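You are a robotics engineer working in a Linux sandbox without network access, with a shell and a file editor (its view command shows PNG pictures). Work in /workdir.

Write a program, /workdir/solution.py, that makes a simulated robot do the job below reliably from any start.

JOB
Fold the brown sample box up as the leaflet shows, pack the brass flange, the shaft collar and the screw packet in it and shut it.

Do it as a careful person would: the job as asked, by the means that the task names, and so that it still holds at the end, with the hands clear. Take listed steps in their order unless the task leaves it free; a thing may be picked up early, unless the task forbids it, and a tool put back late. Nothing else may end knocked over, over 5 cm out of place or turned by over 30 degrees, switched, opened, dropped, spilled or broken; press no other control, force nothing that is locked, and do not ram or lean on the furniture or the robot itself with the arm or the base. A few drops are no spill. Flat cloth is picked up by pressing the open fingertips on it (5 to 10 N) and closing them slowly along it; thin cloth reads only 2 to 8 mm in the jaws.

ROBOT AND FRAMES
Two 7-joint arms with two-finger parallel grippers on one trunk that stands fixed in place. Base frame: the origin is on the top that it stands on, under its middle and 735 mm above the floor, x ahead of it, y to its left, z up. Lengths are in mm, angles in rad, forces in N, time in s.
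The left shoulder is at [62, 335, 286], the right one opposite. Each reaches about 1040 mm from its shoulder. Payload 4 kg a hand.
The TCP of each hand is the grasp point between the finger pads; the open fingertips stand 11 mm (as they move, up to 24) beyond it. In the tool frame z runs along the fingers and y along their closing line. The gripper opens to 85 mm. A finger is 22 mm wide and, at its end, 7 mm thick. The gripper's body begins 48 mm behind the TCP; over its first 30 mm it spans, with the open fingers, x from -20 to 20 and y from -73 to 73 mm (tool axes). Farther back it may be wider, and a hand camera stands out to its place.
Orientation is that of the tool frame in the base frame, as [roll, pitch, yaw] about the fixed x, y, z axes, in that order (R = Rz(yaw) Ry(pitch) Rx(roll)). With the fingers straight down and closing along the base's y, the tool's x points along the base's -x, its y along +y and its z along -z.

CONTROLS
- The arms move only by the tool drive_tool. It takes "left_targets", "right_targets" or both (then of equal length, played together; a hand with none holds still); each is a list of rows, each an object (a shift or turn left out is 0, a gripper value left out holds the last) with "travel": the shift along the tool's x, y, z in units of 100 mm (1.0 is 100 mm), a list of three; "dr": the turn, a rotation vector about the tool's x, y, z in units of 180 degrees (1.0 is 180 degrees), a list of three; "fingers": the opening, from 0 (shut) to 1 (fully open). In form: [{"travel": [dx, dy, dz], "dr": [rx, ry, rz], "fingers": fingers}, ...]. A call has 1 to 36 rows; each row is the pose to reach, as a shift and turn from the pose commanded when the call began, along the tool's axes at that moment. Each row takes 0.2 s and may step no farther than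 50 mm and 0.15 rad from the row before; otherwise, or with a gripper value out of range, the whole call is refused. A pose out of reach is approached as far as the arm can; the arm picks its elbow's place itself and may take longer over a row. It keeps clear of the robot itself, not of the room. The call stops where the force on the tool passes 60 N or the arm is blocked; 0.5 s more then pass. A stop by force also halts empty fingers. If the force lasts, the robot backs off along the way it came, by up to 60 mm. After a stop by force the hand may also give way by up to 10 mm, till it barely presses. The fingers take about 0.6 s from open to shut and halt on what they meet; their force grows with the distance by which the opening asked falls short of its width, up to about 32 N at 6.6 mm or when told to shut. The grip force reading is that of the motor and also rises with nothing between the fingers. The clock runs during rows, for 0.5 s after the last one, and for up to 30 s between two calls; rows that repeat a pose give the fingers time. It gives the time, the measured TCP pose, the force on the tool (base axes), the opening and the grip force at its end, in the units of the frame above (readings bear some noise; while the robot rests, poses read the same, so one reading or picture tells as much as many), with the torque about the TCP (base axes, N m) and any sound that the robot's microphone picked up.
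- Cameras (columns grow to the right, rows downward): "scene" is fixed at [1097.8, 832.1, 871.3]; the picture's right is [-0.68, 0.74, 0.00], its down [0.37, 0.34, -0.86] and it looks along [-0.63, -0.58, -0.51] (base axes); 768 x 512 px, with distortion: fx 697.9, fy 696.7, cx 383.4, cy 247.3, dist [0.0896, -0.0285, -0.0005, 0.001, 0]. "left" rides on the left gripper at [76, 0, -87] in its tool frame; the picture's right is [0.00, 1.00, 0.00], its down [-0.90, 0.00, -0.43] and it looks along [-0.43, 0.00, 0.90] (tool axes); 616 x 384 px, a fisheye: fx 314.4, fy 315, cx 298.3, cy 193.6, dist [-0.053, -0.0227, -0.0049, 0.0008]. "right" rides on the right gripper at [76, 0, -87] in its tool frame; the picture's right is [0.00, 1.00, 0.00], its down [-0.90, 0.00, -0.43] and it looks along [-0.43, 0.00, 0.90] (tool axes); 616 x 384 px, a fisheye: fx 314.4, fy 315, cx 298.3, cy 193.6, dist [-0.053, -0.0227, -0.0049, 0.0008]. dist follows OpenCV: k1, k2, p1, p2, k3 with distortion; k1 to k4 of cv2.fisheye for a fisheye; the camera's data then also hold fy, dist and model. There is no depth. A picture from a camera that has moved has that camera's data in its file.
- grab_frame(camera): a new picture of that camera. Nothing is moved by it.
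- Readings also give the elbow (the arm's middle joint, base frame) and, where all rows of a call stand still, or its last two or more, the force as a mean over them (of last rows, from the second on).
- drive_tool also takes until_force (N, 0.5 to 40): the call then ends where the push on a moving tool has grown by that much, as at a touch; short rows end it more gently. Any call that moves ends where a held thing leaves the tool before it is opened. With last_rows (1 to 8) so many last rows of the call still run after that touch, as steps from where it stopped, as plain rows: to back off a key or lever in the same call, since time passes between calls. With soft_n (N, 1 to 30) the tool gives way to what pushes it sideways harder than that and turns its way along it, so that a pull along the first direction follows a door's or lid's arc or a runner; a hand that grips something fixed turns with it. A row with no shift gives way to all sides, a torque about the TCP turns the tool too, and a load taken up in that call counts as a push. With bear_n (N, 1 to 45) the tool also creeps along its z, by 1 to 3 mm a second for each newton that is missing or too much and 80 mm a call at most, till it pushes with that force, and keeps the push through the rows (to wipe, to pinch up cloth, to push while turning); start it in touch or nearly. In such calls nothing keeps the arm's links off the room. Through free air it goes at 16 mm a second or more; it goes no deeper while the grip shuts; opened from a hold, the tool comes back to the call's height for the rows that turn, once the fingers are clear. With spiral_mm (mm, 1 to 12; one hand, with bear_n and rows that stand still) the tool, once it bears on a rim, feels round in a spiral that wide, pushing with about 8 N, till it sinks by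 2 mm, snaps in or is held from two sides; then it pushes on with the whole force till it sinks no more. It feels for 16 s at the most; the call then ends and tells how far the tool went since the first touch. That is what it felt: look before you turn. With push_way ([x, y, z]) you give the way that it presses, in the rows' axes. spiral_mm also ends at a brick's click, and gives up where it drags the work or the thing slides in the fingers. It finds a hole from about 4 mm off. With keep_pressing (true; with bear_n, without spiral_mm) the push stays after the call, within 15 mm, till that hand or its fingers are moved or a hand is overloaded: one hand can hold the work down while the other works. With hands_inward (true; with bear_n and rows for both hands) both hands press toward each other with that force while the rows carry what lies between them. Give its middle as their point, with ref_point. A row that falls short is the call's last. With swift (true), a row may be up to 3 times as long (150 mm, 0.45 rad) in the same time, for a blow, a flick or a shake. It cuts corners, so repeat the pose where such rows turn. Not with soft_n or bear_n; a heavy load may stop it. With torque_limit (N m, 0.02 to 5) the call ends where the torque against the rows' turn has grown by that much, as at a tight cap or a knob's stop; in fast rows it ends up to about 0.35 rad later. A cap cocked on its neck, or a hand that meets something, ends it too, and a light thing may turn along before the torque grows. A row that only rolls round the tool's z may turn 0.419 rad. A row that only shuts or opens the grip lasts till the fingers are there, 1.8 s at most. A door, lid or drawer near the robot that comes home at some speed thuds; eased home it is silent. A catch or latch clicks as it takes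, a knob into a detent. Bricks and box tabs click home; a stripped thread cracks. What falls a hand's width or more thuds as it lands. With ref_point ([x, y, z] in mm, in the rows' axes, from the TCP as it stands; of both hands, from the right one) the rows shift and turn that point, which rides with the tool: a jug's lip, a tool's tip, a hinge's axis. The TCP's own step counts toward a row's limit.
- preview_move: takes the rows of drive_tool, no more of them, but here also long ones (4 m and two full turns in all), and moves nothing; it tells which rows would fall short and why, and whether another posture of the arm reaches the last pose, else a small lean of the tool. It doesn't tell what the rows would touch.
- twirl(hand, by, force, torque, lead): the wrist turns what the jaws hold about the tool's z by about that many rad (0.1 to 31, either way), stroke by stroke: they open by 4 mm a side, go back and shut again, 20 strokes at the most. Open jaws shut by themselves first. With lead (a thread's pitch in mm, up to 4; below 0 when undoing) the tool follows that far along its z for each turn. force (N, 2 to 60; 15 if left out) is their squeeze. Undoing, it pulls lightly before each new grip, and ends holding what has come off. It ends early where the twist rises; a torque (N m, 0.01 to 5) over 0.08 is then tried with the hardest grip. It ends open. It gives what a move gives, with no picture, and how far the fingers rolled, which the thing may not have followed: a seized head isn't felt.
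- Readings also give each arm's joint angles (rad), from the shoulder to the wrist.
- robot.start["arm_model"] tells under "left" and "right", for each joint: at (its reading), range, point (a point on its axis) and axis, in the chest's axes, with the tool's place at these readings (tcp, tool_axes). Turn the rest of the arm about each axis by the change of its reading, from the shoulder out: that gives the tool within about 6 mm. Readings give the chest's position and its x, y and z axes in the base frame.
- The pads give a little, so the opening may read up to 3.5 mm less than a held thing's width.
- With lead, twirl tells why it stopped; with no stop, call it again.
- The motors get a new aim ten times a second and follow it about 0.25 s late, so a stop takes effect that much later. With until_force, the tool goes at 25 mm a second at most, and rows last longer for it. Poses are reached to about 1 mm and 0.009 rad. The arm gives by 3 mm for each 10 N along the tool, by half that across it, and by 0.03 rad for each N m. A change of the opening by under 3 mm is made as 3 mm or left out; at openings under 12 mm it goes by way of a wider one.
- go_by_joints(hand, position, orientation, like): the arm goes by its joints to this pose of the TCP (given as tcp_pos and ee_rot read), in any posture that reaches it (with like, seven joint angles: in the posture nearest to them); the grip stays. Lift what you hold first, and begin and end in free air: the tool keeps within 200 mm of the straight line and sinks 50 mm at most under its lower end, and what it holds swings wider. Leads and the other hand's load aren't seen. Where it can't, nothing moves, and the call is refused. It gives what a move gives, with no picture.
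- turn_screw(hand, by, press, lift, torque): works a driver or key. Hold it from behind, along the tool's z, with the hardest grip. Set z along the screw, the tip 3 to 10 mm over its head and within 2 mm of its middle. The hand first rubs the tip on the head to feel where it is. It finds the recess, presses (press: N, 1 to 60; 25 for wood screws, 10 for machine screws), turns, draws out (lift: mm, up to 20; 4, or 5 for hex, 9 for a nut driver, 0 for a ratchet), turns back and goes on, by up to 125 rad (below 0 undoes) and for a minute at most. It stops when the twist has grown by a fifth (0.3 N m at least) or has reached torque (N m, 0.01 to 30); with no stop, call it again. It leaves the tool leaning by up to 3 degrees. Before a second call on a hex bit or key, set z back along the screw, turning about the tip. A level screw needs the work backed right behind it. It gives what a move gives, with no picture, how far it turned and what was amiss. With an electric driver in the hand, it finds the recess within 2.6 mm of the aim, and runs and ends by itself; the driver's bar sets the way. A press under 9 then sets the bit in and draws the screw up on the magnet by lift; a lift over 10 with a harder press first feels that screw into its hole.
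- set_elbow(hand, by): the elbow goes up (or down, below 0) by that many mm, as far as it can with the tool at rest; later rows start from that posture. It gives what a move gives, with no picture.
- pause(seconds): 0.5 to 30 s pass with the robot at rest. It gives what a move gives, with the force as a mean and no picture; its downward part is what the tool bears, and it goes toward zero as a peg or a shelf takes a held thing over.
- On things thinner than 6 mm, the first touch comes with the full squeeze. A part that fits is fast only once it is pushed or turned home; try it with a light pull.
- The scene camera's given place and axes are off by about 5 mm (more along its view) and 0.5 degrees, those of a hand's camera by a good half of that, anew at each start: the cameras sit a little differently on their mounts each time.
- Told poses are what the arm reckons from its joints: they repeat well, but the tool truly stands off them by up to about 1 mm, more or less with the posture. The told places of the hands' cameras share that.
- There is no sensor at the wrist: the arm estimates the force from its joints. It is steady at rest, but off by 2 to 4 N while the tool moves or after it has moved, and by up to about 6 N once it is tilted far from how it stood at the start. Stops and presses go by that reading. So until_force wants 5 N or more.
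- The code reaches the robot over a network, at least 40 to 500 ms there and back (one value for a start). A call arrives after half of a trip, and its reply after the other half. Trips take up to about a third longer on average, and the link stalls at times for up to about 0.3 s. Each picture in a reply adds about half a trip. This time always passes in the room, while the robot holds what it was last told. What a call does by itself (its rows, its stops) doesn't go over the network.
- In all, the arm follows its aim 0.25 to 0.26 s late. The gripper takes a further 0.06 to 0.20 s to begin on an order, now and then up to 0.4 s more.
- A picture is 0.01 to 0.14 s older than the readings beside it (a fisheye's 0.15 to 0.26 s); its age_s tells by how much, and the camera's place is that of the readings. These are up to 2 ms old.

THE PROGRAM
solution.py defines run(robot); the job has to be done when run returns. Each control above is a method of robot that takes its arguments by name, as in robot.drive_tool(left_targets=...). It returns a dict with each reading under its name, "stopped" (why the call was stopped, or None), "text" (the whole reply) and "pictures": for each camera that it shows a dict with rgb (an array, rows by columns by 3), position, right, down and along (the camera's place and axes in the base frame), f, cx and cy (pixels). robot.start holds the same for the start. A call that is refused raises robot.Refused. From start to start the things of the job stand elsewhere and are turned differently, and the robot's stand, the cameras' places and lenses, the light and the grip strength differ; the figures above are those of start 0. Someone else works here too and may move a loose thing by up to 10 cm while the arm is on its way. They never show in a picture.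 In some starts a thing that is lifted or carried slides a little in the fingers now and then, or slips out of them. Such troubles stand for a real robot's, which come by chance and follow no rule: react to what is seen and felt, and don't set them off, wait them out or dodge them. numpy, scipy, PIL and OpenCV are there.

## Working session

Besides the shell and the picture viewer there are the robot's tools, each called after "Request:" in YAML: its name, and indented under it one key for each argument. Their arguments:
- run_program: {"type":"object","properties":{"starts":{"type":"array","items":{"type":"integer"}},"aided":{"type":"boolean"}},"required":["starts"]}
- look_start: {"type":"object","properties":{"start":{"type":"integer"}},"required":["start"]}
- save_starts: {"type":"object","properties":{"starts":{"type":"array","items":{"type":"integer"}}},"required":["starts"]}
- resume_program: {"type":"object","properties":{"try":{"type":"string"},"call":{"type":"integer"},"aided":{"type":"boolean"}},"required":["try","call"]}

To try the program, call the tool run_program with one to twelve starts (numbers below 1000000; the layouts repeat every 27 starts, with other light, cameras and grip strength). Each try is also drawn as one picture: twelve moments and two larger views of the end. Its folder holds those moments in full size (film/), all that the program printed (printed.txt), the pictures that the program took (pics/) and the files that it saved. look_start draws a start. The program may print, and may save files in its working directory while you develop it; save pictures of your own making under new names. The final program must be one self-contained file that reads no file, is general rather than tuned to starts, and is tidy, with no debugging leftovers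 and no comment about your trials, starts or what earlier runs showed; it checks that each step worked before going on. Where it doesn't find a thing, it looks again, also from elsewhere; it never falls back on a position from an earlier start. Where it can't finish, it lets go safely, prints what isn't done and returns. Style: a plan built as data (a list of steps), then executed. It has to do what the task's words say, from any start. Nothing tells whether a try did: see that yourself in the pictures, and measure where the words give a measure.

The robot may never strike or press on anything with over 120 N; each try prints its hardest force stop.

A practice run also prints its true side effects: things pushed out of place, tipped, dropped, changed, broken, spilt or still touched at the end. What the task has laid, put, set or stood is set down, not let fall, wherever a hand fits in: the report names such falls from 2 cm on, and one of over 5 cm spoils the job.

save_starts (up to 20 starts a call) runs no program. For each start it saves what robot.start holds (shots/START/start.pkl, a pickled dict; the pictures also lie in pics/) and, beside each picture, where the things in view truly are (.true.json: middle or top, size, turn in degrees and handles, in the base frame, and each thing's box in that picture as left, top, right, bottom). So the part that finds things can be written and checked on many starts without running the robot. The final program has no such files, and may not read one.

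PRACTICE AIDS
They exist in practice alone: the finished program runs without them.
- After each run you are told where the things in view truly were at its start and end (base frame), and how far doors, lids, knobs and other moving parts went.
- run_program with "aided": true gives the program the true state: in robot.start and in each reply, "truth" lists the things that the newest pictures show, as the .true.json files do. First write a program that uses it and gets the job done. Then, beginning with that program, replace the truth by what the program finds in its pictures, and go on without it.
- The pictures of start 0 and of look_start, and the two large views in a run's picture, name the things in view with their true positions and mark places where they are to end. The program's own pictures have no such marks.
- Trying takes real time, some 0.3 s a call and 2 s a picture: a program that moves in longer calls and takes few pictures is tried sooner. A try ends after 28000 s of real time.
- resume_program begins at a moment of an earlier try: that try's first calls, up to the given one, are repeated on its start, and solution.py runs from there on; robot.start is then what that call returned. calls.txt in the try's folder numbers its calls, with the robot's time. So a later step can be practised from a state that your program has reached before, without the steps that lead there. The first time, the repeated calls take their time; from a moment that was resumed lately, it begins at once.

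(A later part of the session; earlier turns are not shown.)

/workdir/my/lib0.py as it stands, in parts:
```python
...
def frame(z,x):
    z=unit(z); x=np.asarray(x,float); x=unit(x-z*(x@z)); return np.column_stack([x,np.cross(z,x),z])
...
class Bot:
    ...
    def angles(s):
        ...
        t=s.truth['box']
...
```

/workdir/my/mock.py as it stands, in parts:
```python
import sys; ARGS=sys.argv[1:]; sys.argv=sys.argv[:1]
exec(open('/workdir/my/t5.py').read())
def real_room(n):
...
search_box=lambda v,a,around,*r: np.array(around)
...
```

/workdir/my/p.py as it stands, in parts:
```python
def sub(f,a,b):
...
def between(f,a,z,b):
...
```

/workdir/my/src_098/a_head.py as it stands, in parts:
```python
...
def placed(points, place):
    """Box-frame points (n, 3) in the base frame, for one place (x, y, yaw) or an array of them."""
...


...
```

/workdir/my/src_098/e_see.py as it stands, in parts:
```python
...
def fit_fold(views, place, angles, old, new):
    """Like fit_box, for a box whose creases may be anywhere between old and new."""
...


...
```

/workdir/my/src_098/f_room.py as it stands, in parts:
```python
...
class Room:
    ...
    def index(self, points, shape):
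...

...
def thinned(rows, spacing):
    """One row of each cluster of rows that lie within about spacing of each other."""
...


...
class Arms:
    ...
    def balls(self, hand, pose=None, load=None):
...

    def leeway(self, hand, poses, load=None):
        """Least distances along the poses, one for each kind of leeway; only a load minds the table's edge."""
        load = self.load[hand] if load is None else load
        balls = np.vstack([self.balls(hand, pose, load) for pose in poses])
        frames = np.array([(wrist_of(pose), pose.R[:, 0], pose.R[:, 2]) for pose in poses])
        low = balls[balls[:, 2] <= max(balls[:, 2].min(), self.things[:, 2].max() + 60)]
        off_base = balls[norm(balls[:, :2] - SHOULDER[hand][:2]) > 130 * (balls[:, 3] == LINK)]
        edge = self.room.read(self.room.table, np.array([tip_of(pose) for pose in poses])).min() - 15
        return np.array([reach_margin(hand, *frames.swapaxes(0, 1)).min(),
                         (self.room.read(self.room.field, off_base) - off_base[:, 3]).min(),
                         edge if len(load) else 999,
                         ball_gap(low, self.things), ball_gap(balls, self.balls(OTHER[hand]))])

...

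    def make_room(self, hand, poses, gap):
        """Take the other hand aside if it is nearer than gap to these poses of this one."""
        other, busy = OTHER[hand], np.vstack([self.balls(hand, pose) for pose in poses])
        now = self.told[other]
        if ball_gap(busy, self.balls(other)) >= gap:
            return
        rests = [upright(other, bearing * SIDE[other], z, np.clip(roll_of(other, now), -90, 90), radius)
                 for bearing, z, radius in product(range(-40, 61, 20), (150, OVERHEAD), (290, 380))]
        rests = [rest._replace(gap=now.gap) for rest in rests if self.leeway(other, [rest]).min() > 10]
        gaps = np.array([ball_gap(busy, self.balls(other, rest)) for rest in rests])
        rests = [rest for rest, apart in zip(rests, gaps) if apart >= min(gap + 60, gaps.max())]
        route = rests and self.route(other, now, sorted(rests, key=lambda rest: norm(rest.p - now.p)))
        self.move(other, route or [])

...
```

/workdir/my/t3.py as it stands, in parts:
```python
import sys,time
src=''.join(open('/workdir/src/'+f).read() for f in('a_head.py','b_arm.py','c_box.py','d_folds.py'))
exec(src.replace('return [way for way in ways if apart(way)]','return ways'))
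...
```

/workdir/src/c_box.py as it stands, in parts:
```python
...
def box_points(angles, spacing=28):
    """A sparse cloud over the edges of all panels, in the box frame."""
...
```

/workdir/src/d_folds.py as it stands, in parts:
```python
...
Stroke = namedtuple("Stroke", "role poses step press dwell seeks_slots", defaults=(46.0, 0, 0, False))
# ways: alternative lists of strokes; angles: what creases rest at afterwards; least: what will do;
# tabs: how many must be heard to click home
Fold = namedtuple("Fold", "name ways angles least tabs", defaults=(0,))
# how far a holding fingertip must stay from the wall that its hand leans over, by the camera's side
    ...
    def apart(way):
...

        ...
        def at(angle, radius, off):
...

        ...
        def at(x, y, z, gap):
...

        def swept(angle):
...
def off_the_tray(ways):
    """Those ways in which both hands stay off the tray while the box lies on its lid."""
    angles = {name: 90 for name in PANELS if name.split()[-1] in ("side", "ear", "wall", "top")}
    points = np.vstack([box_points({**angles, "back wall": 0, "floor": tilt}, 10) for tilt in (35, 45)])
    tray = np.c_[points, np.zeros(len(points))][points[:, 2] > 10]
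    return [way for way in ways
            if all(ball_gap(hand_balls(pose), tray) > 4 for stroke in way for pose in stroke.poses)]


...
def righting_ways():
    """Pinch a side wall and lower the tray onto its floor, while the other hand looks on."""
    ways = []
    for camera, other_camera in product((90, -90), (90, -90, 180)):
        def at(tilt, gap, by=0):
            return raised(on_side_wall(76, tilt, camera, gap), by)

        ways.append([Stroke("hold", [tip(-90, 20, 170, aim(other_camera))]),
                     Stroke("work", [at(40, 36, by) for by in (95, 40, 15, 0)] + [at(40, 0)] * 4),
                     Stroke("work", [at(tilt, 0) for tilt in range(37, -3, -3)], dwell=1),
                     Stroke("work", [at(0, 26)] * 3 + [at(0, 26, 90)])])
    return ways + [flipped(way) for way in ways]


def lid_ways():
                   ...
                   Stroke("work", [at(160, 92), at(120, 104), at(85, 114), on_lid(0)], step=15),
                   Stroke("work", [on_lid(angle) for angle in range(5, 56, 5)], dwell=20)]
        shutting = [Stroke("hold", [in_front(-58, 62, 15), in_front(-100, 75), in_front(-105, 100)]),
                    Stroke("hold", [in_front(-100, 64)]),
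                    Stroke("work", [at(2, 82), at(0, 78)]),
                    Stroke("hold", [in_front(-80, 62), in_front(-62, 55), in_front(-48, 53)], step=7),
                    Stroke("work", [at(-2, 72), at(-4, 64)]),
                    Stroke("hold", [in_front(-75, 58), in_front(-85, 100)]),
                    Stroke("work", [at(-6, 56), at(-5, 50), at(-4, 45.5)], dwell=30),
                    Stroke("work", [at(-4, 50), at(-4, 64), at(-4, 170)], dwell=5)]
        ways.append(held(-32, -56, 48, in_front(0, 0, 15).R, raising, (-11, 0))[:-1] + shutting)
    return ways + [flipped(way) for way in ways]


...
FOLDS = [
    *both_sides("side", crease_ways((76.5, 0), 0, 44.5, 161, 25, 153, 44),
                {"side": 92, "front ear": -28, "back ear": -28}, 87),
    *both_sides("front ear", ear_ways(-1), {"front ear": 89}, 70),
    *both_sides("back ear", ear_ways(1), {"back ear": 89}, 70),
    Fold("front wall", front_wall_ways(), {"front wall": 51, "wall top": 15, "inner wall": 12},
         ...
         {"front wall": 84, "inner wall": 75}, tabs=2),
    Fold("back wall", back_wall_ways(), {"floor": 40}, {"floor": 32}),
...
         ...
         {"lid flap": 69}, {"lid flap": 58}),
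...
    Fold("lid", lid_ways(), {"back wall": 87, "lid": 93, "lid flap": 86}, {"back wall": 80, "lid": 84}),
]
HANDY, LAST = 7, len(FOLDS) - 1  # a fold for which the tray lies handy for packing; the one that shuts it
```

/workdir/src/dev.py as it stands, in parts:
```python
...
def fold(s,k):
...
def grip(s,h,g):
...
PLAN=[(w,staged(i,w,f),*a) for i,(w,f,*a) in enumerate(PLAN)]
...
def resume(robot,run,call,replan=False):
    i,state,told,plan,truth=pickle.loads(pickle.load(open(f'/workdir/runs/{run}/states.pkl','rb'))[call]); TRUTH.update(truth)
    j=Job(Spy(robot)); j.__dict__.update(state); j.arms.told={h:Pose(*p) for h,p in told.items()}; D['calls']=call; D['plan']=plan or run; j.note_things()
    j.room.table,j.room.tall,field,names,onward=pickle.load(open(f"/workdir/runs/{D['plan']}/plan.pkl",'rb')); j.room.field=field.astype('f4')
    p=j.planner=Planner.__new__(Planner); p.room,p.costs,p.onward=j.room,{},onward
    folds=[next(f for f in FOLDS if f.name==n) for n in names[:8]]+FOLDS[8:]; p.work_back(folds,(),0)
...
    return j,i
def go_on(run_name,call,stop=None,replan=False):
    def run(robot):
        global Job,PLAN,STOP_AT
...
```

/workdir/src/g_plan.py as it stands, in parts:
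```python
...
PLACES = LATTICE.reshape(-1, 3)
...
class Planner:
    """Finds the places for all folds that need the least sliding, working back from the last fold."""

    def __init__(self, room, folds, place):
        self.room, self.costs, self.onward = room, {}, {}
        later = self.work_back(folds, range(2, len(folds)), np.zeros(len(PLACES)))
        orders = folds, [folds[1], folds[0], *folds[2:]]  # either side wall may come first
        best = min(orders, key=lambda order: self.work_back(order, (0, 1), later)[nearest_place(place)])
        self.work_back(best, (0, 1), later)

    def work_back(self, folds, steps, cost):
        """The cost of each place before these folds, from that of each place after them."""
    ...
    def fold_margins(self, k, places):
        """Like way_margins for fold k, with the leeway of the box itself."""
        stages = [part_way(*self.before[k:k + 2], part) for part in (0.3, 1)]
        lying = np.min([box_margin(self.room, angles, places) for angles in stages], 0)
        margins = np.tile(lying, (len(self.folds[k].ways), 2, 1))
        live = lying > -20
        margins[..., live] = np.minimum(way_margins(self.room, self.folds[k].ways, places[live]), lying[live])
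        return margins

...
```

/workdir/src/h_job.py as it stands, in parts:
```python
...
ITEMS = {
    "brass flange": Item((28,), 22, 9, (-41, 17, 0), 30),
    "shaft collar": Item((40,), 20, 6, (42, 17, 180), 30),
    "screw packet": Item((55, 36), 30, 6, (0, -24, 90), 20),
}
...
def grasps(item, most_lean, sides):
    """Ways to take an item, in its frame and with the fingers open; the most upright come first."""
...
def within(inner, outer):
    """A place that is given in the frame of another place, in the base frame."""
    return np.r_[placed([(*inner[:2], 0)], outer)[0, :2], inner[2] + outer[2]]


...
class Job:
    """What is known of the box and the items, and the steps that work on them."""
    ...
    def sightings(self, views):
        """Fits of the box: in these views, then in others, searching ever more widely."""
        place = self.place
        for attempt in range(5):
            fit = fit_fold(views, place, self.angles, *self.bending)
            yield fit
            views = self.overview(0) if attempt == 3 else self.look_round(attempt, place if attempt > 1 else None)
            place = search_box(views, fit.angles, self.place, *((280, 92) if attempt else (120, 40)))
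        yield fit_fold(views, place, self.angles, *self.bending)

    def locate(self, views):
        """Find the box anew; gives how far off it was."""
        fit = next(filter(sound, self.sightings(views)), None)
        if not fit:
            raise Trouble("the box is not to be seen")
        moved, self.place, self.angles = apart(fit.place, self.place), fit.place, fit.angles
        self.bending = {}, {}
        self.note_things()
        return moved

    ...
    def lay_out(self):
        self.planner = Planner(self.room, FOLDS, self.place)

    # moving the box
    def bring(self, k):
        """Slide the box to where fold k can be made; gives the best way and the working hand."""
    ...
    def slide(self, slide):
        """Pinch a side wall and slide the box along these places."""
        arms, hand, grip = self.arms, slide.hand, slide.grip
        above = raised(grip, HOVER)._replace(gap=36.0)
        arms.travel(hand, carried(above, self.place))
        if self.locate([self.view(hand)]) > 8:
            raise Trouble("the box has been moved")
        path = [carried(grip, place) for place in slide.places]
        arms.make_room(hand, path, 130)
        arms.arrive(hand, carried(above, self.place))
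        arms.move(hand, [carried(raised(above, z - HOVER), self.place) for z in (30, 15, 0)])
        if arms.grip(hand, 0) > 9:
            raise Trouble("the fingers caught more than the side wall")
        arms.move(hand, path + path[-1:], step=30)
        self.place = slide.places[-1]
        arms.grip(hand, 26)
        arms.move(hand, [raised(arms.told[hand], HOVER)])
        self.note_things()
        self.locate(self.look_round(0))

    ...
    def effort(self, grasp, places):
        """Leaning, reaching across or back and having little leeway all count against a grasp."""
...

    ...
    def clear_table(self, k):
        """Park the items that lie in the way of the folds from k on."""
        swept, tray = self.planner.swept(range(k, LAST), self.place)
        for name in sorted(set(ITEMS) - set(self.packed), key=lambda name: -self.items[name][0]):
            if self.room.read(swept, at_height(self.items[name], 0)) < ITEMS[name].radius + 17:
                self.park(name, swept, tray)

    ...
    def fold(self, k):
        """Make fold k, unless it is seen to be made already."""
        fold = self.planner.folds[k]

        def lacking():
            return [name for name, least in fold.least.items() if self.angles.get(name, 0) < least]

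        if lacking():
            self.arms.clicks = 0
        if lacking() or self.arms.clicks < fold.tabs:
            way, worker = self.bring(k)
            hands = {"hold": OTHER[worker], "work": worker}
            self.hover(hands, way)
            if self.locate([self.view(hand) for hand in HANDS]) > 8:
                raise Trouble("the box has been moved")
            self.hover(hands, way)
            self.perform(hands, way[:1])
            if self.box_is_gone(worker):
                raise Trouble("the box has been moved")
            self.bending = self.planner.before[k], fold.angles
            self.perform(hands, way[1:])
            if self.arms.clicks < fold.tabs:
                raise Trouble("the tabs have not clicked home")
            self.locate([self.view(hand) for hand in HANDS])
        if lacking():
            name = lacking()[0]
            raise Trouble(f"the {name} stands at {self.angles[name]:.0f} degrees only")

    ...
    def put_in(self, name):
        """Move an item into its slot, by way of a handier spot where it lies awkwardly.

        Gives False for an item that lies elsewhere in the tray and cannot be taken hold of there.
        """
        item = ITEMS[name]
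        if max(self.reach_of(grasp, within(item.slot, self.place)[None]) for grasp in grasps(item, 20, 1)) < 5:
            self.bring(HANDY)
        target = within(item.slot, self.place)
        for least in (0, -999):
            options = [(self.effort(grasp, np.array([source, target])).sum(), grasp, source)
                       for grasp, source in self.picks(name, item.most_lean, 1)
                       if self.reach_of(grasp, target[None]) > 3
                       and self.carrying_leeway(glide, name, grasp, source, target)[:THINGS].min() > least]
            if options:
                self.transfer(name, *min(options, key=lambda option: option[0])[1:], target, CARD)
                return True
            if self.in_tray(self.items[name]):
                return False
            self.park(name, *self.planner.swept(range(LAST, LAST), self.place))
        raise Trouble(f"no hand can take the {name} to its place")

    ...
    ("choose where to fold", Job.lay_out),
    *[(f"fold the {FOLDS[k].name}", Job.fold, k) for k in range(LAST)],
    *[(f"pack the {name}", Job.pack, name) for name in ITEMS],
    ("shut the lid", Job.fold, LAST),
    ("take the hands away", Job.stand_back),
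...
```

Request:
resume_program:
  try: "108_start162"
  call: 539
  aided: true

```text
start 162: the program ran to its end; ended at 1303 s after 18 calls; force stops 0; side effects: none; picture: runs/109_start162/film.png
truly, at the start (base frame, mm): brown sample box middle [169.0, -12.0, 2.0], turned 122.0 degrees; brass flange middle [93.0, -225.0, 9.0], turned 13.0 degrees; brown sample box inside top [168.0, -13.0, 3.0], turned 122.0 degrees; shaft collar middle [222.0, -222.0, 9.0], turned 97.0 degrees; screw packet middle [59.0, 241.0, 9.0], turned -3.0 degrees; brown sample box inner wall middle [284.0, 59.0, 2.0], turned to -0.0 degrees (shut 90.0, open 0.0); brown sample box left front ear middle [295.0, -51.0, 2.0], turned to -0.0 degrees (shut 90.0, open 0.0); brown sample box wall top middle [263.0, 46.0, 2.0], turned to -0.0 degrees (shut 90.0, open 0.0); brown sample box left side middle [222.0, -97.0, 2.0], turned to -0.0 degrees (shut 90.0, open 0.0); brown sample box front wall middle [241.0, 32.0, 2.0], turned to -0.0 degrees (shut 90.0, open 0.0); brown sample box left back ear middle [150.0, -141.0, 2.0], turned to 0.0 degrees (shut 90.0, open 0.0)
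truly, at the end (base frame, mm): brown sample box middle [139.0, -61.0, 2.0], turned -30.0 degrees; brown sample box inside top [140.0, -60.0, 3.0], turned -30.0 degrees; brown sample box wall top middle [110.0, -112.0, 46.0], turned to 92.4 degrees (shut 90.0, open 0.0); brown sample box front wall middle [108.0, -115.0, 24.0], turned to 89.4 degrees (shut 90.0, open 0.0); brown sample box inner wall middle [112.0, -108.0, 24.0], turned to 86.7 degrees (shut 90.0, open 0.0); brown sample box lid flap middle [114.0, -104.0, 22.0], turned to 83.7 degrees (shut 90.0, open 0.0); brown sample box lid middle [143.0, -55.0, 43.0], turned to 95.8 degrees (shut 90.0, open 0.0); brown sample box left side middle [74.0, -23.0, 24.0], turned to 91.5 degrees (shut 90.0, open 0.0); brown sample box left lid wing middle [80.0, -20.0, 27.0], turned to 89.7 degrees (shut 90.0, open 0.0); brown sample box right lid wing middle [204.0, -93.0, 27.0], turned to 90.3 degrees (shut 90.0, open 0.0); brown sample box right side middle [205.0, -100.0, 24.0], turned to 90.4 degrees (shut 90.0, open 0.0); brown sample box back wall middle [171.0, -7.0, 24.0], turned to 87.4 degrees (shut 90.0, open 0.0)
truly, parts that move: brown sample box inner wall turns from 90 (shut) to 0 (open) degrees: -0 at the start, -0 to 86.7 on the way, 86.7 at the end; brown sample box left front ear turns from 90 (shut) to 0 (open) degrees: -0 at the start, -0 to -0 on the way, -0 at the end; brown sample box wall top turns from 90 (shut) to 0 (open) degrees: -0 at the start, -0 to 92.6 on the way, 92.4 at the end; brown sample box left side turns from 90 (shut) to 0 (open) degrees: -0 at the start, -0 to 91.5 on the way, 91.5 at the end; brown sample box front wall turns from 90 (shut) to 0 (open) degrees: -0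 at the start, -0 to 89.4 on the way, 89.4 at the end; brown sample box left back ear turns from 90 (shut) to 0 (open) degrees: 0 at the start, 0 to 90 on the way, 89.5 at the end; brown sample box lid flap turns from 90 (shut) to 0 (open) degrees: 70.2 at the start, 70.1 to 106.9 on the way, 83.7 at the end; brown sample box right lid wing turns from 90 (shut) to 0 (open) degrees: 90.6 at the start, 90.3 to 90.6 on the way, 90.3 at the end
```

```bash
cd /workdir; grep -v "mine sync" runs/109_start162/log.txt | cut -c1-210 | head -40
```

```text
#541 s0w v0 [30  5 56] F [-1  1  1] bw=90 rlw=90 l=84 llw=90 lf=95 box [139. -61.   2.]
#543 s0w v1 [30  6 50] F [-1  0  2] bw=88 rlw=90 l=91 llw=90 lf=89 box [139. -61.   2.]
#545 s0w v2 [30  7 46] F [ 1 -1  2] bw=87 rlw=90 l=96 llw=90 lf=84 box [139. -61.   2.]
#548 s1w v3 [31  7 49] F [1 0 0] bw=87 rlw=90 l=96 llw=90 lf=84 box [139. -61.   2.]
#550 s1w v4 [31  7 64] F [-1  0 -1] bw=87 rlw=90 l=96 llw=90 lf=84 box [139. -61.   2.]
#552 s1w v5 [ 31   7 170] F [ 0  0 -1] bw=87 rlw=90 l=96 llw=90 lf=84 box [139. -61.   2.]
bw=87 rlw=90 l=96 llw=90 lf=84 box [139. -61.   2.] [114.0, -104.0, 22.0] 95.8 87.4
bw=87 rlw=90 l=96 llw=90 lf=84 box [139. -61.   2.] [114.0, -104.0, 22.0] 95.8 87.4
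```

```bash
cd /workdir; cat > /tmp/e.py <<'EOF'
import sys; sys.path.insert(0,'/workdir/my')
from p import *
sub('d_folds.py','''[at(-6, 56), at(-5, 50), at(-4, 45.5)], dwell=30),
                    Stroke("work", [at(-4, 50), at(-4, 64), at(-4, 170)], dwell=5)]''','''[at(-6, 56), at(-5, 51), at(-4, 49)], dwell=30),
                    Stroke("work", [at(-4, 54), at(-4, 64), at(-4, 170)], dwell=5)]''')
sub('d_folds.py','''# tabs: how many must be heard to click home
Fold = namedtuple("Fold", "name ways angles least tabs", defaults=(0,))''','''# tabs: how many must be heard to click home; stages: parts of the way at which the box needs room
Fold = namedtuple("Fold", "name ways angles least tabs stages", defaults=(0, (0.3, 1)))
TILT = 38  # what the crease between floor and back wall springs back to''')
sub('d_folds.py','[at(40, 36, by) for by in (95, 40, 15, 0)] + [at(40, 0)] * 4','[at(TILT, 36, by) for by in (95, 40, 15, 0)] + [at(TILT, 0)] * 4')
sub('d_folds.py','range(37, -3, -3)], dwell=1','np.linspace(TILT, -1, 14)], dwell=1')
sub('d_folds.py','{"floor": 40}, {"floor": 32}','{"floor": TILT, "back wall": 0}, {"floor": 25}, stages=(0, 1, 1.7, 2.4)')
sub('d_folds.py','''    Fold("tray down", righting_ways(), {"back wall": 40, "floor": 0}, {"back wall": 25}),
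''','''    Fold("righting", righting_ways(), {"back wall": TILT + 3, "floor": 0}, {"back wall": 25}),
    Fold("packing", righting_ways(), {}, {}),
''')
sub('d_folds.py','for tilt in (35, 45)','for tilt in (TILT - 4, TILT + 6)')
sub('d_folds.py','''{"back wall": 80, "lid": 84}),''','''{"back wall": 80, "lid": 84},
         stages=(0, 0.3, 1)),''')
between('d_folds.py','HANDY, LAST','\n','''BACK_WALL, RIGHTING, PACKING, LID = ([fold.name for fold in FOLDS].index(name)
                                     for name in ("back wall", "righting", "packing", "lid"))''')
sub('g_plan.py','for part in (0.3, 1)]','for part in self.folds[k].stages]')
sub('g_plan.py','''    def __init__(self, room, folds, place):
        self.room, self.costs, self.onward = room, {}, {}
        later = self.work_back(folds, range(2, len(folds)), np.zeros(len(PLACES)))
''','''    def __init__(self, room, folds, place, packing_cost):
        self.room, self.costs, self.onward = room, {}, {}
        later = self.work_back(folds, [LID], np.zeros(len(PLACES)))
        later = self.work_back(folds, range(2, LID), later + packing_cost)
''')
sub('h_job.py','''        self.planner = Planner(self.room, FOLDS, self.place)
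''','''        """Choose the box's place for each fold; for packing, both hands should reach all slots with ease."""
        efforts = [np.min([self.effort(grasp, within(item.slot, PLACES))
                           for grasp in grasps(item, 20, 1) if grasp.hand == hand], 0)
                   for item, hand in product(ITEMS.values(), HANDS)]
        self.planner = Planner(self.room, FOLDS, self.place, np.sum(efforts, 0))
''')
sub('h_job.py','''    """A place that is given in the frame of another place, in the base frame."""
    return np.r_[placed([(*inner[:2], 0)], outer)[0, :2], inner[2] + outer[2]]''','''    """A place that is given in the frame of another place (or of several), in the base frame."""
    return placed([(*inner[:2], 0)], outer)[..., 0, :] + UP * (inner[2] + outer[..., 2:])''')
sub('h_job.py','swept(range(k, LAST)','swept(range(k, LID)')
sub('h_job.py','range(LAST, LAST)','range(LID, LID)')
sub('h_job.py','self.bring(HANDY)','self.bring(PACKING)')
sub('h_job.py','''for k in range(LAST)],
''','''for k in range(RIGHTING)],
    ("set the box back on its floor", Job.fold, RIGHTING),
    ("bring the tray within reach", Job.bring, PACKING),
''')
sub('h_job.py','Job.fold, LAST)','Job.fold, LID)')
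sub('h_job.py','''        arms.make_room(hand, path, 130)
''','''        cloud = (thinned(box_points(self.angles), 25) - grip.p) @ grip.R
        arms.make_room(hand, path, 50, np.c_[cloud, np.zeros(len(cloud))])
''')
sub('f_room.py','''    def make_room(self, hand, poses, gap):''','''    def make_room(self, hand, poses, gap, load=None):''')
sub('f_room.py','np.vstack([self.balls(hand, pose) for pose in poses])\n        now','np.vstack([self.balls(hand, pose, load) for pose in poses])\n        now')
sub('h_job.py','''        """Fits of the box: in these views, then in others, searching ever more widely."""
        place = self.place
        for attempt in range(5):
            fit = fit_fold(views, place, self.angles, *self.bending)
            yield fit
''','''        """Fits of the box, also as rocked over: in these views, then in others, searching ever more widely."""
        place = self.place
        for attempt in range(5):
            fit = fit_fold(views, place, self.angles, *self.bending)
            yield fit
            if attempt and self.angles.get("floor") and "floor" not in self.bending[1]:
                rocked = {**self.angles, "floor": 0, "back wall": self.angles["floor"]}
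                yield fit_fold(views, search_box(views, rocked, self.place, 120, 40), rocked, *self.bending)
''')
sub('h_job.py','''        moved, self.place, self.angles = apart(fit.place, self.place), fit.place, fit.angles
        self.bending = {}, {}
''','''        moved = apart(fit.place, self.place) + abs(fit.angles.get("floor", 0) - self.angles.get("floor", 0))
        self.place, self.angles, self.bending = fit.place, fit.angles, ({}, {})
''')
sub('h_job.py','''        if lacking():
            self.arms.clicks = 0
''','''        if lacking():
            self.arms.clicks = 0
            if BACK_WALL < k < RIGHTING:
                self.fold(BACK_WALL)  # in case the box has rocked off its lid
''')
sub('dev.py',"""    if replan: p.work_back(folds,range(max(0,PLAN[i][2] if 'fold the' in PLAN[i][0] else LAST),len(folds)),np.zeros(len(PLACES)))""",
"""    if replan:
        class P2(Planner):
            def __init__(s,room,f,place,cost): p.work_back(folds,range(max(2,min(i-4,PACKING)),LID),p.work_back(folds,[LID],np.zeros(len(PLACES)))+cost)
        old=Planner; globals()['Planner']=P2; j.lay_out(); globals()['Planner']=old; j.planner=p""")
EOF
python /tmp/e.py; sh my/mk.sh; awk 'length>115' solution.py; sed -n 60,100p my/mock.py; cat my/ld.py | head -5; rm -f /tmp/plan*.pkl
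```

```text
    points = np.vstack([box_points({**angles, "back wall": 0, "floor": tilt}, 10) for tilt in (TILT - 4, TILT + 6)])
Arms.route=route
search_box=lambda v,a,around,*r: np.array(around)
for n in map(int,ARGS):
    t=time.time(); m=Mock(n); j=MJ(m); j.n=n; m.job=j; j.tg=None; print(n,end=':')
    for name,f,*a in PLAN:
        try: getattr(j,f.__name__)(*a)
        except Trouble as e: print(' !!',name,e,end=''); break
    print(' | high %.0f'%m.high,m.calls,m.rows,m.pics,'%.0fs'%(time.time()-t),flush=True)
import sys,time,pickle,json,glob,os
sys.path.insert(0,'/workdir/my')
from cam import load
from top import things
from mont import mont
```

```bash
cd /workdir && ls src my && wc -l src/* && cat my/mk.sh && awk 'length>115 {print FILENAME": "FNR": "length}' src/*.py
```

```text
my:
a.png
b.png
cam.py
chk.py
chk0.png
chk1.png
chk2.png
clear.py
e1.py
e10.py
e11.py
e12.py
e13.py
e14.py
e15.py
e16.py
e17.py
e18.py
e19.py
e2.py
e20.py
e21.py
e22.py
e23.py
e3.py
e4.py
e5.py
e6.py
e7.py
e8.py
e9.py
feas.py
kin.py
l.sh
last.sh
ld.py
leaf1.png
lg.sh
lib0.py
m1.png
m2.png
m3.png
mk.sh
mock.py
mont.py
off.py
ops.py
ov.py
p.py
patch.py
pl.py
rooms.py
solution_092.py
solution_102.py
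src_092
src_098
sum.sh
t1.py
t10.py
t11.py
t12.py
t13.py
t14.py
t15.py
t16.py
t17.py
t18.py
t2.py
t20.py
t21.py
t22.py
t23.py
t24.py
t25.py
t26.py
t27.py
t28.py
t29.py
t3.py
t30.py
t31.py
t32.py
t33.py
t34.py
t35.py
t36.py
t37.py
t38.py
t39.py
t4.py
t40.py
t41.py
t42.py
t43.py
t44.py
t5.py
t50.py
t51.py
t52.py
t53.py
t54.py
t55.py
t6.py
t7.py
t8.py
t9.py
top.py
true_all.txt
v.png
vw.py

src:
a_head.py
b_arm.py
c_box.py
d_folds.py
dev.py
e_see.py
f_room.py
g_plan.py
h_job.py
i_run.py
s1.py
x1.py
x2.py
x3.py
x4.py
x5.py
x6.py
   118 src/a_head.py
   125 src/b_arm.py
    84 src/c_box.py
   275 src/d_folds.py
   182 src/dev.py
   313 src/e_see.py
   304 src/f_room.py
   164 src/g_plan.py
   560 src/h_job.py
    23 src/i_run.py
    12 src/s1.py
    10 src/x1.py
     8 src/x2.py
    12 src/x3.py
     9 src/x4.py
    21 src/x5.py
     8 src/x6.py
  2228 total
cd /workdir/src; cat [a-i]_*.py $1 > ../solution.py
src/d_folds.py: 192: 116
src/dev.py: 19: 133
src/dev.py: 20: 126
src/dev.py: 26: 138
src/dev.py: 34: 317
src/dev.py: 49: 125
src/dev.py: 50: 219
src/dev.py: 51: 148
src/dev.py: 53: 180
src/dev.py: 57: 174
src/dev.py: 62: 117
src/dev.py: 73: 196
src/dev.py: 80: 131
src/dev.py: 86: 134
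src/dev.py: 94: 197
src/dev.py: 100: 181
src/dev.py: 111: 216
src/dev.py: 113: 126
src/dev.py: 114: 154
src/dev.py: 115: 142
src/dev.py: 120: 152
src/dev.py: 134: 137
src/dev.py: 135: 137
src/dev.py: 144: 132
src/dev.py: 146: 131
src/dev.py: 147: 200
src/dev.py: 148: 170
src/dev.py: 164: 126
src/dev.py: 166: 164
src/dev.py: 171: 194
src/dev.py: 180: 152
src/s1.py: 5: 130
src/x1.py: 5: 153
src/x2.py: 1: 139
src/x2.py: 7: 275
src/x3.py: 7: 259
src/x4.py: 5: 157
src/x5.py: 7: 237
src/x5.py: 8: 131
src/x5.py: 9: 204
src/x6.py: 4: 180
src/x6.py: 8: 125
```

```bash
cd /workdir && cat src/d_folds.py
```

```text
# --------------------------------------------------------------------------------- the folds

# role: "hold" or "work"; press: N that the hand keeps bearing down with; dwell: s of rest after it;
# seeks_slots: left out once both tabs have clicked home
Stroke = namedtuple("Stroke", "role poses step press dwell seeks_slots", defaults=(46.0, 0, 0, False))
# ways: alternative lists of strokes; angles: what creases rest at afterwards; least: what will do;
# tabs: how many must be heard to click home; stages: parts of the way at which the box needs room
Fold = namedtuple("Fold", "name ways angles least tabs stages", defaults=(0, (0.3, 1)))
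TILT = 38  # what the crease between floor and back wall springs back to
# how far a holding fingertip must stay from the wall that its hand leans over, by the camera's side
WALL_ROOM = {90: 64, -90: 64, 180: 42}


def swung(hinge, out, angle, radius, off):
    """The point of a panel at this angle that lies radius from the crease and off its middle."""
    along, up = radius * cos(angle) - off * sin(angle), radius * sin(angle) + off * cos(angle)
    return np.array([*hinge, CARD / 2]) + along * heading(out) + up * UP


def poses_of(way, role):
    return [pose for stroke in way if stroke.role == role for pose in stroke.poses]


def flipped(way):
    return [stroke._replace(poses=[mirrored(pose) for pose in stroke.poses]) for stroke in way]


def usable(ways):
    """Those ways in which the working hand stays off the holding one."""
    def apart(way):
        holder = next(hand_balls(stroke.poses[-1]) for stroke in way if stroke.press)
        return all(ball_gap(holder, hand_balls(pose)) > 0 for pose in poses_of(way, "work"))

    return [way for way in ways if apart(way)]


def corner_drop(R):
    """How far the lowest corner of the shut fingertips lies under their middle."""
    return 11 * abs(R[2, 0]) + 7 * abs(R[2, 1])


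def held(x, y, z, R, work, edge=(0, 0), force=30):
    """The working strokes, with the other hand pressing the box down at x, y, z meanwhile."""
    near = tip(x, y, z + 5 + corner_drop(R), R, edge)
    return [Stroke("hold", [raised(near, by) for by in (88, 50, 22, 8, 2, 0)], press=force), *work,
            Stroke("hold", [raised(near, 10), raised(near, 88)])]


def landing(at, hover=100):
    """Down to the table, ever more slowly; at(z) gives the pose."""
    return Stroke("work", [at(z) for z in (hover, 40, 12, 4, 1.5, -0.7)])


def crease_ways(hinge, out, length, peak, dwell, across, aside):
    """Catch a flat panel by its edge, roll it up and over to peak, so that it rests upright.

    A first small lift leaves the edge off the table, so that the second catch has a better hold.
    The holding hand keeps off a wall that stands across mm from the crease; where it turns its
    broad side to that, it stands aside of the working one. Both hands may lean along the crease.
    """
    radius, ways = length - 6.5, []
    for tilt, camera in product((0, 13, -13), (90, -90, 180)):
        lean = turn(heading(out) * tilt)
        R = lean @ aim(out)

        def at(angle, radius, off):
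            return tip(*swung(hinge, out, angle, radius, off) + UP * 7 * abs(sin(tilt)), R, (-11, 0))

        down = landing(lambda z: at(0, length + 8, z - CARD / 2))
        push = Stroke("work", [at(0, radius, -2.2)], step=3)
        arc = [at(a, radius - np.interp(a, (0, 12, 24, 48), (1, 3, 3, 0)), -2) for a in range(6, 91, 6)]
        work = [down, push, Stroke("work", [*arc[:6], at(15, length + 8, -2), *down.poses[-3:]]),
                push, Stroke("work", arc),
                Stroke("work", [at(a, radius - 2, -1.5) for a in np.linspace(103, peak, 6)], dwell=dwell),
                Stroke("work", [at(a, radius - 2, -1.5) for a in np.linspace(peak - 12, 62, 7)]
                       + [at(0, radius, 65), at(0, radius, 100)])]
        spot = np.array([*hinge, CARD]) - (across - WALL_ROOM[camera]) * heading(out)
        spot += aside * sin(camera) * heading(out + 90)
        ways.append(held(*spot, lean @ aim(out + camera, out + 180, 17), work, force=38))
    return usable(ways)


def ear_ways(end):
    """Sweep an ear of the right side inward, then squeeze it against that side; end: its y sign."""
    ways = []
    for camera, holder_camera, tilt in product((-90, 90), (180, 90, -90), (0, 13, -13)):
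        R = aim(camera)

        def at(x, y, z, gap):
            return tip(x + gap / 2, end * y, z, R, gap=gap)

        def swept(angle):
            along, across = heading(angle + 90)[:2], heading(angle)[:2]
            corners = np.array([(0, 11), (0, -11), (-7, 11), (-7, -11), (-13, 8), (-13, -8)])
            depth = -corners @ across
            touch = np.average(corners, 0, np.exp(depth - depth.max()))
            x, y = ((76.5, 58.5) + (44 - max(0, angle - 60) / 10 - touch @ along) * along
                    + (CARD / 2 + depth.max()) * across)
            return at(x, y, np.interp(angle, (-10, 20), (5, 9)), 51 * np.clip((angle - 30) / 60, 0, 1))

        work = [Stroke("work", [at(140, 86, z, 0) for z in (100, 60, 30, 12, 6)] + [swept(-40), swept(-25)]),
                Stroke("work", [swept(angle) for angle in (-15, -10, -5, 0, 5, 10, 15, *range(20, 131, 10))]),
                Stroke("work", [at(66, 34.5, 10, 12)] * 4),
                Stroke("work", [at(58, 34.5, 10, 20)] * 2 + [at(55, 34.5, z, 20) for z in (30, 45, 60, 100)])]
        holder = turn(heading(0) * tilt) @ aim(holder_camera, 180, 17)
        ways.append(held(WALL_ROOM[holder_camera] - 76.5, 0, CARD, holder, work, force=15))
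    return usable(ways)


def front_held(work, cameras):
    """Ways to do this work at the front, with the other hand pressing on the floor."""
    return usable([held(WALL_ROOM[camera] - 76.5, 26, CARD, aim(camera, 170, 18), work) for camera in cameras])


def front_wall_ways():
    """Roll the inner wall up by its edge, pinch it and draw the front wall upright by it."""
    def edge(angle, radius, off=-2.2):
        return tip(*swung((42, -110), -90, angle, radius, off), aim(-90), (-11, 0))

    def pinch(y, z, gap):
        return tip(35, y + gap / 2, z, aim(0), gap=gap)

    def drawn(angle, gap=0):
        return pinch(-61 - 45 * cos(angle) - gap / 2, 24.5 + 45 * sin(angle), gap)

    work = [landing(lambda z: edge(0, 57, z - CARD / 2)),
            Stroke("work", [edge(0, 47)], step=3),
            Stroke("work", [edge(a, max(43, 47 - a / 5)) for a in range(7, 71, 7)]),
            Stroke("work", [edge(70, 66), edge(0, 50, 80), pinch(-166, 75, 60), pinch(-166, 20, 60),
                            pinch(-166, 8, 60)]),
            Stroke("work", [pinch(-150, 14, 55), pinch(-138, 22, 48), pinch(-124, 30, 36),
                            pinch(-110, 34, 22)] + [pinch(-107, 34, 0)] * 3),
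            Stroke("work", [drawn(a) for a in (20, 30, 40, 50, 60, 70, 80, 90, 93)], dwell=20),
            Stroke("work", [drawn(a) for a in (90, 80, 70, 60)] + [drawn(60, 20)] * 3
                   + [pinch(-100, 125, 30)])]
    ways = front_held(work, (90, -90, 180))
    return ways + [flipped(way) for way in ways]


def inner_wall_ways():
    """Push the inner wall over and down and close the fingers on both walls.

    The other hand then presses on top, while the fingers work the tabs to and fro over their slots.
    """
    def at(y, z, gap, lean=0):
        """y, z: the inner fingertip."""
        return tip(50, y, z, aim(0, -90, lean), (0, -gap / 2), gap)

    def pinch(gap, z=9):
        return [at(gap / 2 - 58.5, z, gap)] * 3

    over = [[(-125, 125, 0, 25)] + [(y, 64, 0, 25) for y in (-120, -100, -82, -64, -47)],
            [(-47, 64, gap, 25) for gap in (14, 28, 42, 48)],
            [(-45, 60, 45, 28), (-39, 55, 37, 30), (-32, 51, 32, 25)],
            [(-31, 46, 32, 22), (-32, 40, 29.5, 14)],
            [(-34, 33, 27, 6), (-36, 26, 26, 0), (-36, 18, 26, 0), (-36, 10, 26, 0)],
            [(-42, 10.5, 20, 0), (-48, 12, 14, 0), (-53, 13, 9, 0)]]
    work = [Stroke("work", [at(*row) for row in part]) for part in over] + [Stroke("work", pinch(0, 13))]
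    feeling = [Stroke("work", poses, seeks_slots=True)
               for poses in (pinch(13) * 2, [at(y, 9, 16) for y in np.linspace(-50, -57, 14)],
                             *map(pinch, (0, 13) * 7))]
    ways = []
    for way in front_held(work, (90, -90)):
        R = turn(heading(90) * -6) @ way[0].poses[0].R
        top = [tip(-48, -58, z, R) for z in (90, 62, 56, 53)]
        ways.append([*way, Stroke("hold", top, press=42), *feeling,
                     Stroke("work", [*pinch(26), *pinch(26, 100)]), Stroke("hold", [raised(top[0], 10)])])
    return ways + [flipped(way) for way in ways]


def back_wall_ways():
    """Hold the lid down and push the tray up square to the back wall; the box stays lying on its lid."""
    ways = []
    for camera, holder_camera in product((-90, 0, 180), (0, 90, 180)):
        R = aim(camera)

        def at(angle, radius=123):
            return tip(*swung((0, 61.5), -90, angle, radius, 30), R, (R.T @ (0, 1, 0))[:2] * (11, 7))

        work = [Stroke("work", [raised(at(0, 135), 70), at(0, 135), at(0, 127), at(0)]),
                Stroke("work", [at(a) for a in range(3, 94, 3)], dwell=30),
                Stroke("work", [at(a) for a in range(85, 29, -5)] + [raised(at(30), 60)])]
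        ways.append(held(0, 142, CARD, aim(holder_camera, 90, 17), work, force=38))
    return usable(ways)


def off_the_tray(ways):
    """Those ways in which both hands stay off the tray while the box lies on its lid."""
    angles = {name: 90 for name in PANELS if name.split()[-1] in ("side", "ear", "wall", "top")}
    points = np.vstack([box_points({**angles, "back wall": 0, "floor": tilt}, 10) for tilt in (TILT - 4, TILT + 6)])
    tray = np.c_[points, np.zeros(len(points))][points[:, 2] > 10]
    return [way for way in ways
            if all(ball_gap(hand_balls(pose), tray) > 4 for stroke in way for pose in stroke.poses)]


def on_side_wall(x, tilt, camera, gap=0.0):
    """The fingers astride the middle of the side wall at x, with the floor at this tilt."""
    return tip(*swung((x, 61.5), -90, tilt, 61.5, 34.5) - 10 * UP, aim(camera), gap=gap)


def righting_ways():
    """Pinch a side wall and lower the tray onto its floor, while the other hand looks on."""
    ways = []
    for camera, other_camera in product((90, -90), (90, -90, 180)):
        def at(tilt, gap, by=0):
            return raised(on_side_wall(76, tilt, camera, gap), by)

        ways.append([Stroke("hold", [tip(-90, 20, 170, aim(other_camera))]),
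                     Stroke("work", [at(TILT, 36, by) for by in (95, 40, 15, 0)] + [at(TILT, 0)] * 4),
                     Stroke("work", [at(tilt, 0) for tilt in np.linspace(TILT, -1, 14)], dwell=1),
                     Stroke("work", [at(0, 26)] * 3 + [at(0, 26, 90)])])
    return ways + [flipped(way) for way in ways]


def lid_ways():
    """Push the lid up and over from behind and lower it, while the other hand tucks the flap in.

    The flap is left short of square, so that it springs against the front wall and holds the lid.
    """
    def in_front(y, z, lean=8):
        return tip(-32, y, z, turn(heading(90) * -10) @ aim(-90, -90, lean), (-11, 0))

    ways = []
    for camera in (-90, 90):
        def at(y, z):
            return tip(30, y, z, aim(camera, 0, 15), (-11 * sin(camera), 0))

        def on_lid(angle):
            """With the back wall upright and the lid's crease at this angle."""
            return at(62 - 70 * sin(angle) + 2 * cos(angle), 46.5 + 70 * cos(angle) + 2 * sin(angle))

        raising = [Stroke("work", [at(205, z) for z in (170, 120, 88)]),
                   Stroke("work", [at(160, 92), at(120, 104), at(85, 114), on_lid(0)], step=15),
                   Stroke("work", [on_lid(angle) for angle in range(5, 56, 5)], dwell=20)]
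        shutting = [Stroke("hold", [in_front(-58, 62, 15), in_front(-100, 75), in_front(-105, 100)]),
                    Stroke("hold", [in_front(-100, 64)]),
                    Stroke("work", [at(2, 82), at(0, 78)]),
                    Stroke("hold", [in_front(-80, 62), in_front(-62, 55), in_front(-48, 53)], step=7),
                    Stroke("work", [at(-2, 72), at(-4, 64)]),
                    Stroke("hold", [in_front(-75, 58), in_front(-85, 100)]),
                    Stroke("work", [at(-6, 56), at(-5, 51), at(-4, 49)], dwell=30),
                    Stroke("work", [at(-4, 54), at(-4, 64), at(-4, 170)], dwell=5)]
        ways.append(held(-32, -56, 48, in_front(0, 0, 15).R, raising, (-11, 0))[:-1] + shutting)
    return ways + [flipped(way) for way in ways]


def both_sides(name, ways, angles, least):
    """A fold of the right side and its mirror image."""
    return [Fold(side + name, own, {side + part: angle for part, angle in angles.items()}, {side + name: least})
            for side, own in (("right ", ways), ("left ", [flipped(way) for way in ways]))]


FOLDS = [
    *both_sides("side", crease_ways((76.5, 0), 0, 44.5, 161, 25, 153, 44),
                {"side": 92, "front ear": -28, "back ear": -28}, 87),
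    *both_sides("front ear", ear_ways(-1), {"front ear": 89}, 70),
    *both_sides("back ear", ear_ways(1), {"back ear": 89}, 70),
    Fold("front wall", front_wall_ways(), {"front wall": 51, "wall top": 15, "inner wall": 12},
         {"front wall": 35}),
    Fold("inner wall", inner_wall_ways(), {"front wall": 90, "wall top": 92, "inner wall": 88},
         {"front wall": 84, "inner wall": 75}, tabs=2),
    Fold("back wall", back_wall_ways(), {"floor": TILT, "back wall": 0}, {"floor": 25}, stages=(0, 1, 1.7, 2.4)),
    *both_sides("lid wing", off_the_tray(crease_ways((72.5, 172), 0, 36.5, 171, 1, 153, 40)),
                {"lid wing": 94}, 86),
    Fold("lid flap", off_the_tray(crease_ways((0, 219.5), 90, 37.5, 140, 0, 160, 0)),
         {"lid flap": 69}, {"lid flap": 58}),
    Fold("righting", righting_ways(), {"back wall": TILT + 3, "floor": 0}, {"back wall": 25}),
    Fold("packing", righting_ways(), {}, {}),
    Fold("lid", lid_ways(), {"back wall": 87, "lid": 93, "lid flap": 86}, {"back wall": 80, "lid": 84},
         stages=(0, 0.3, 1)),
]
BACK_WALL, RIGHTING, PACKING, LID = ([fold.name for fold in FOLDS].index(name)
                                     for name in ("back wall", "righting", "packing", "lid"))
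```

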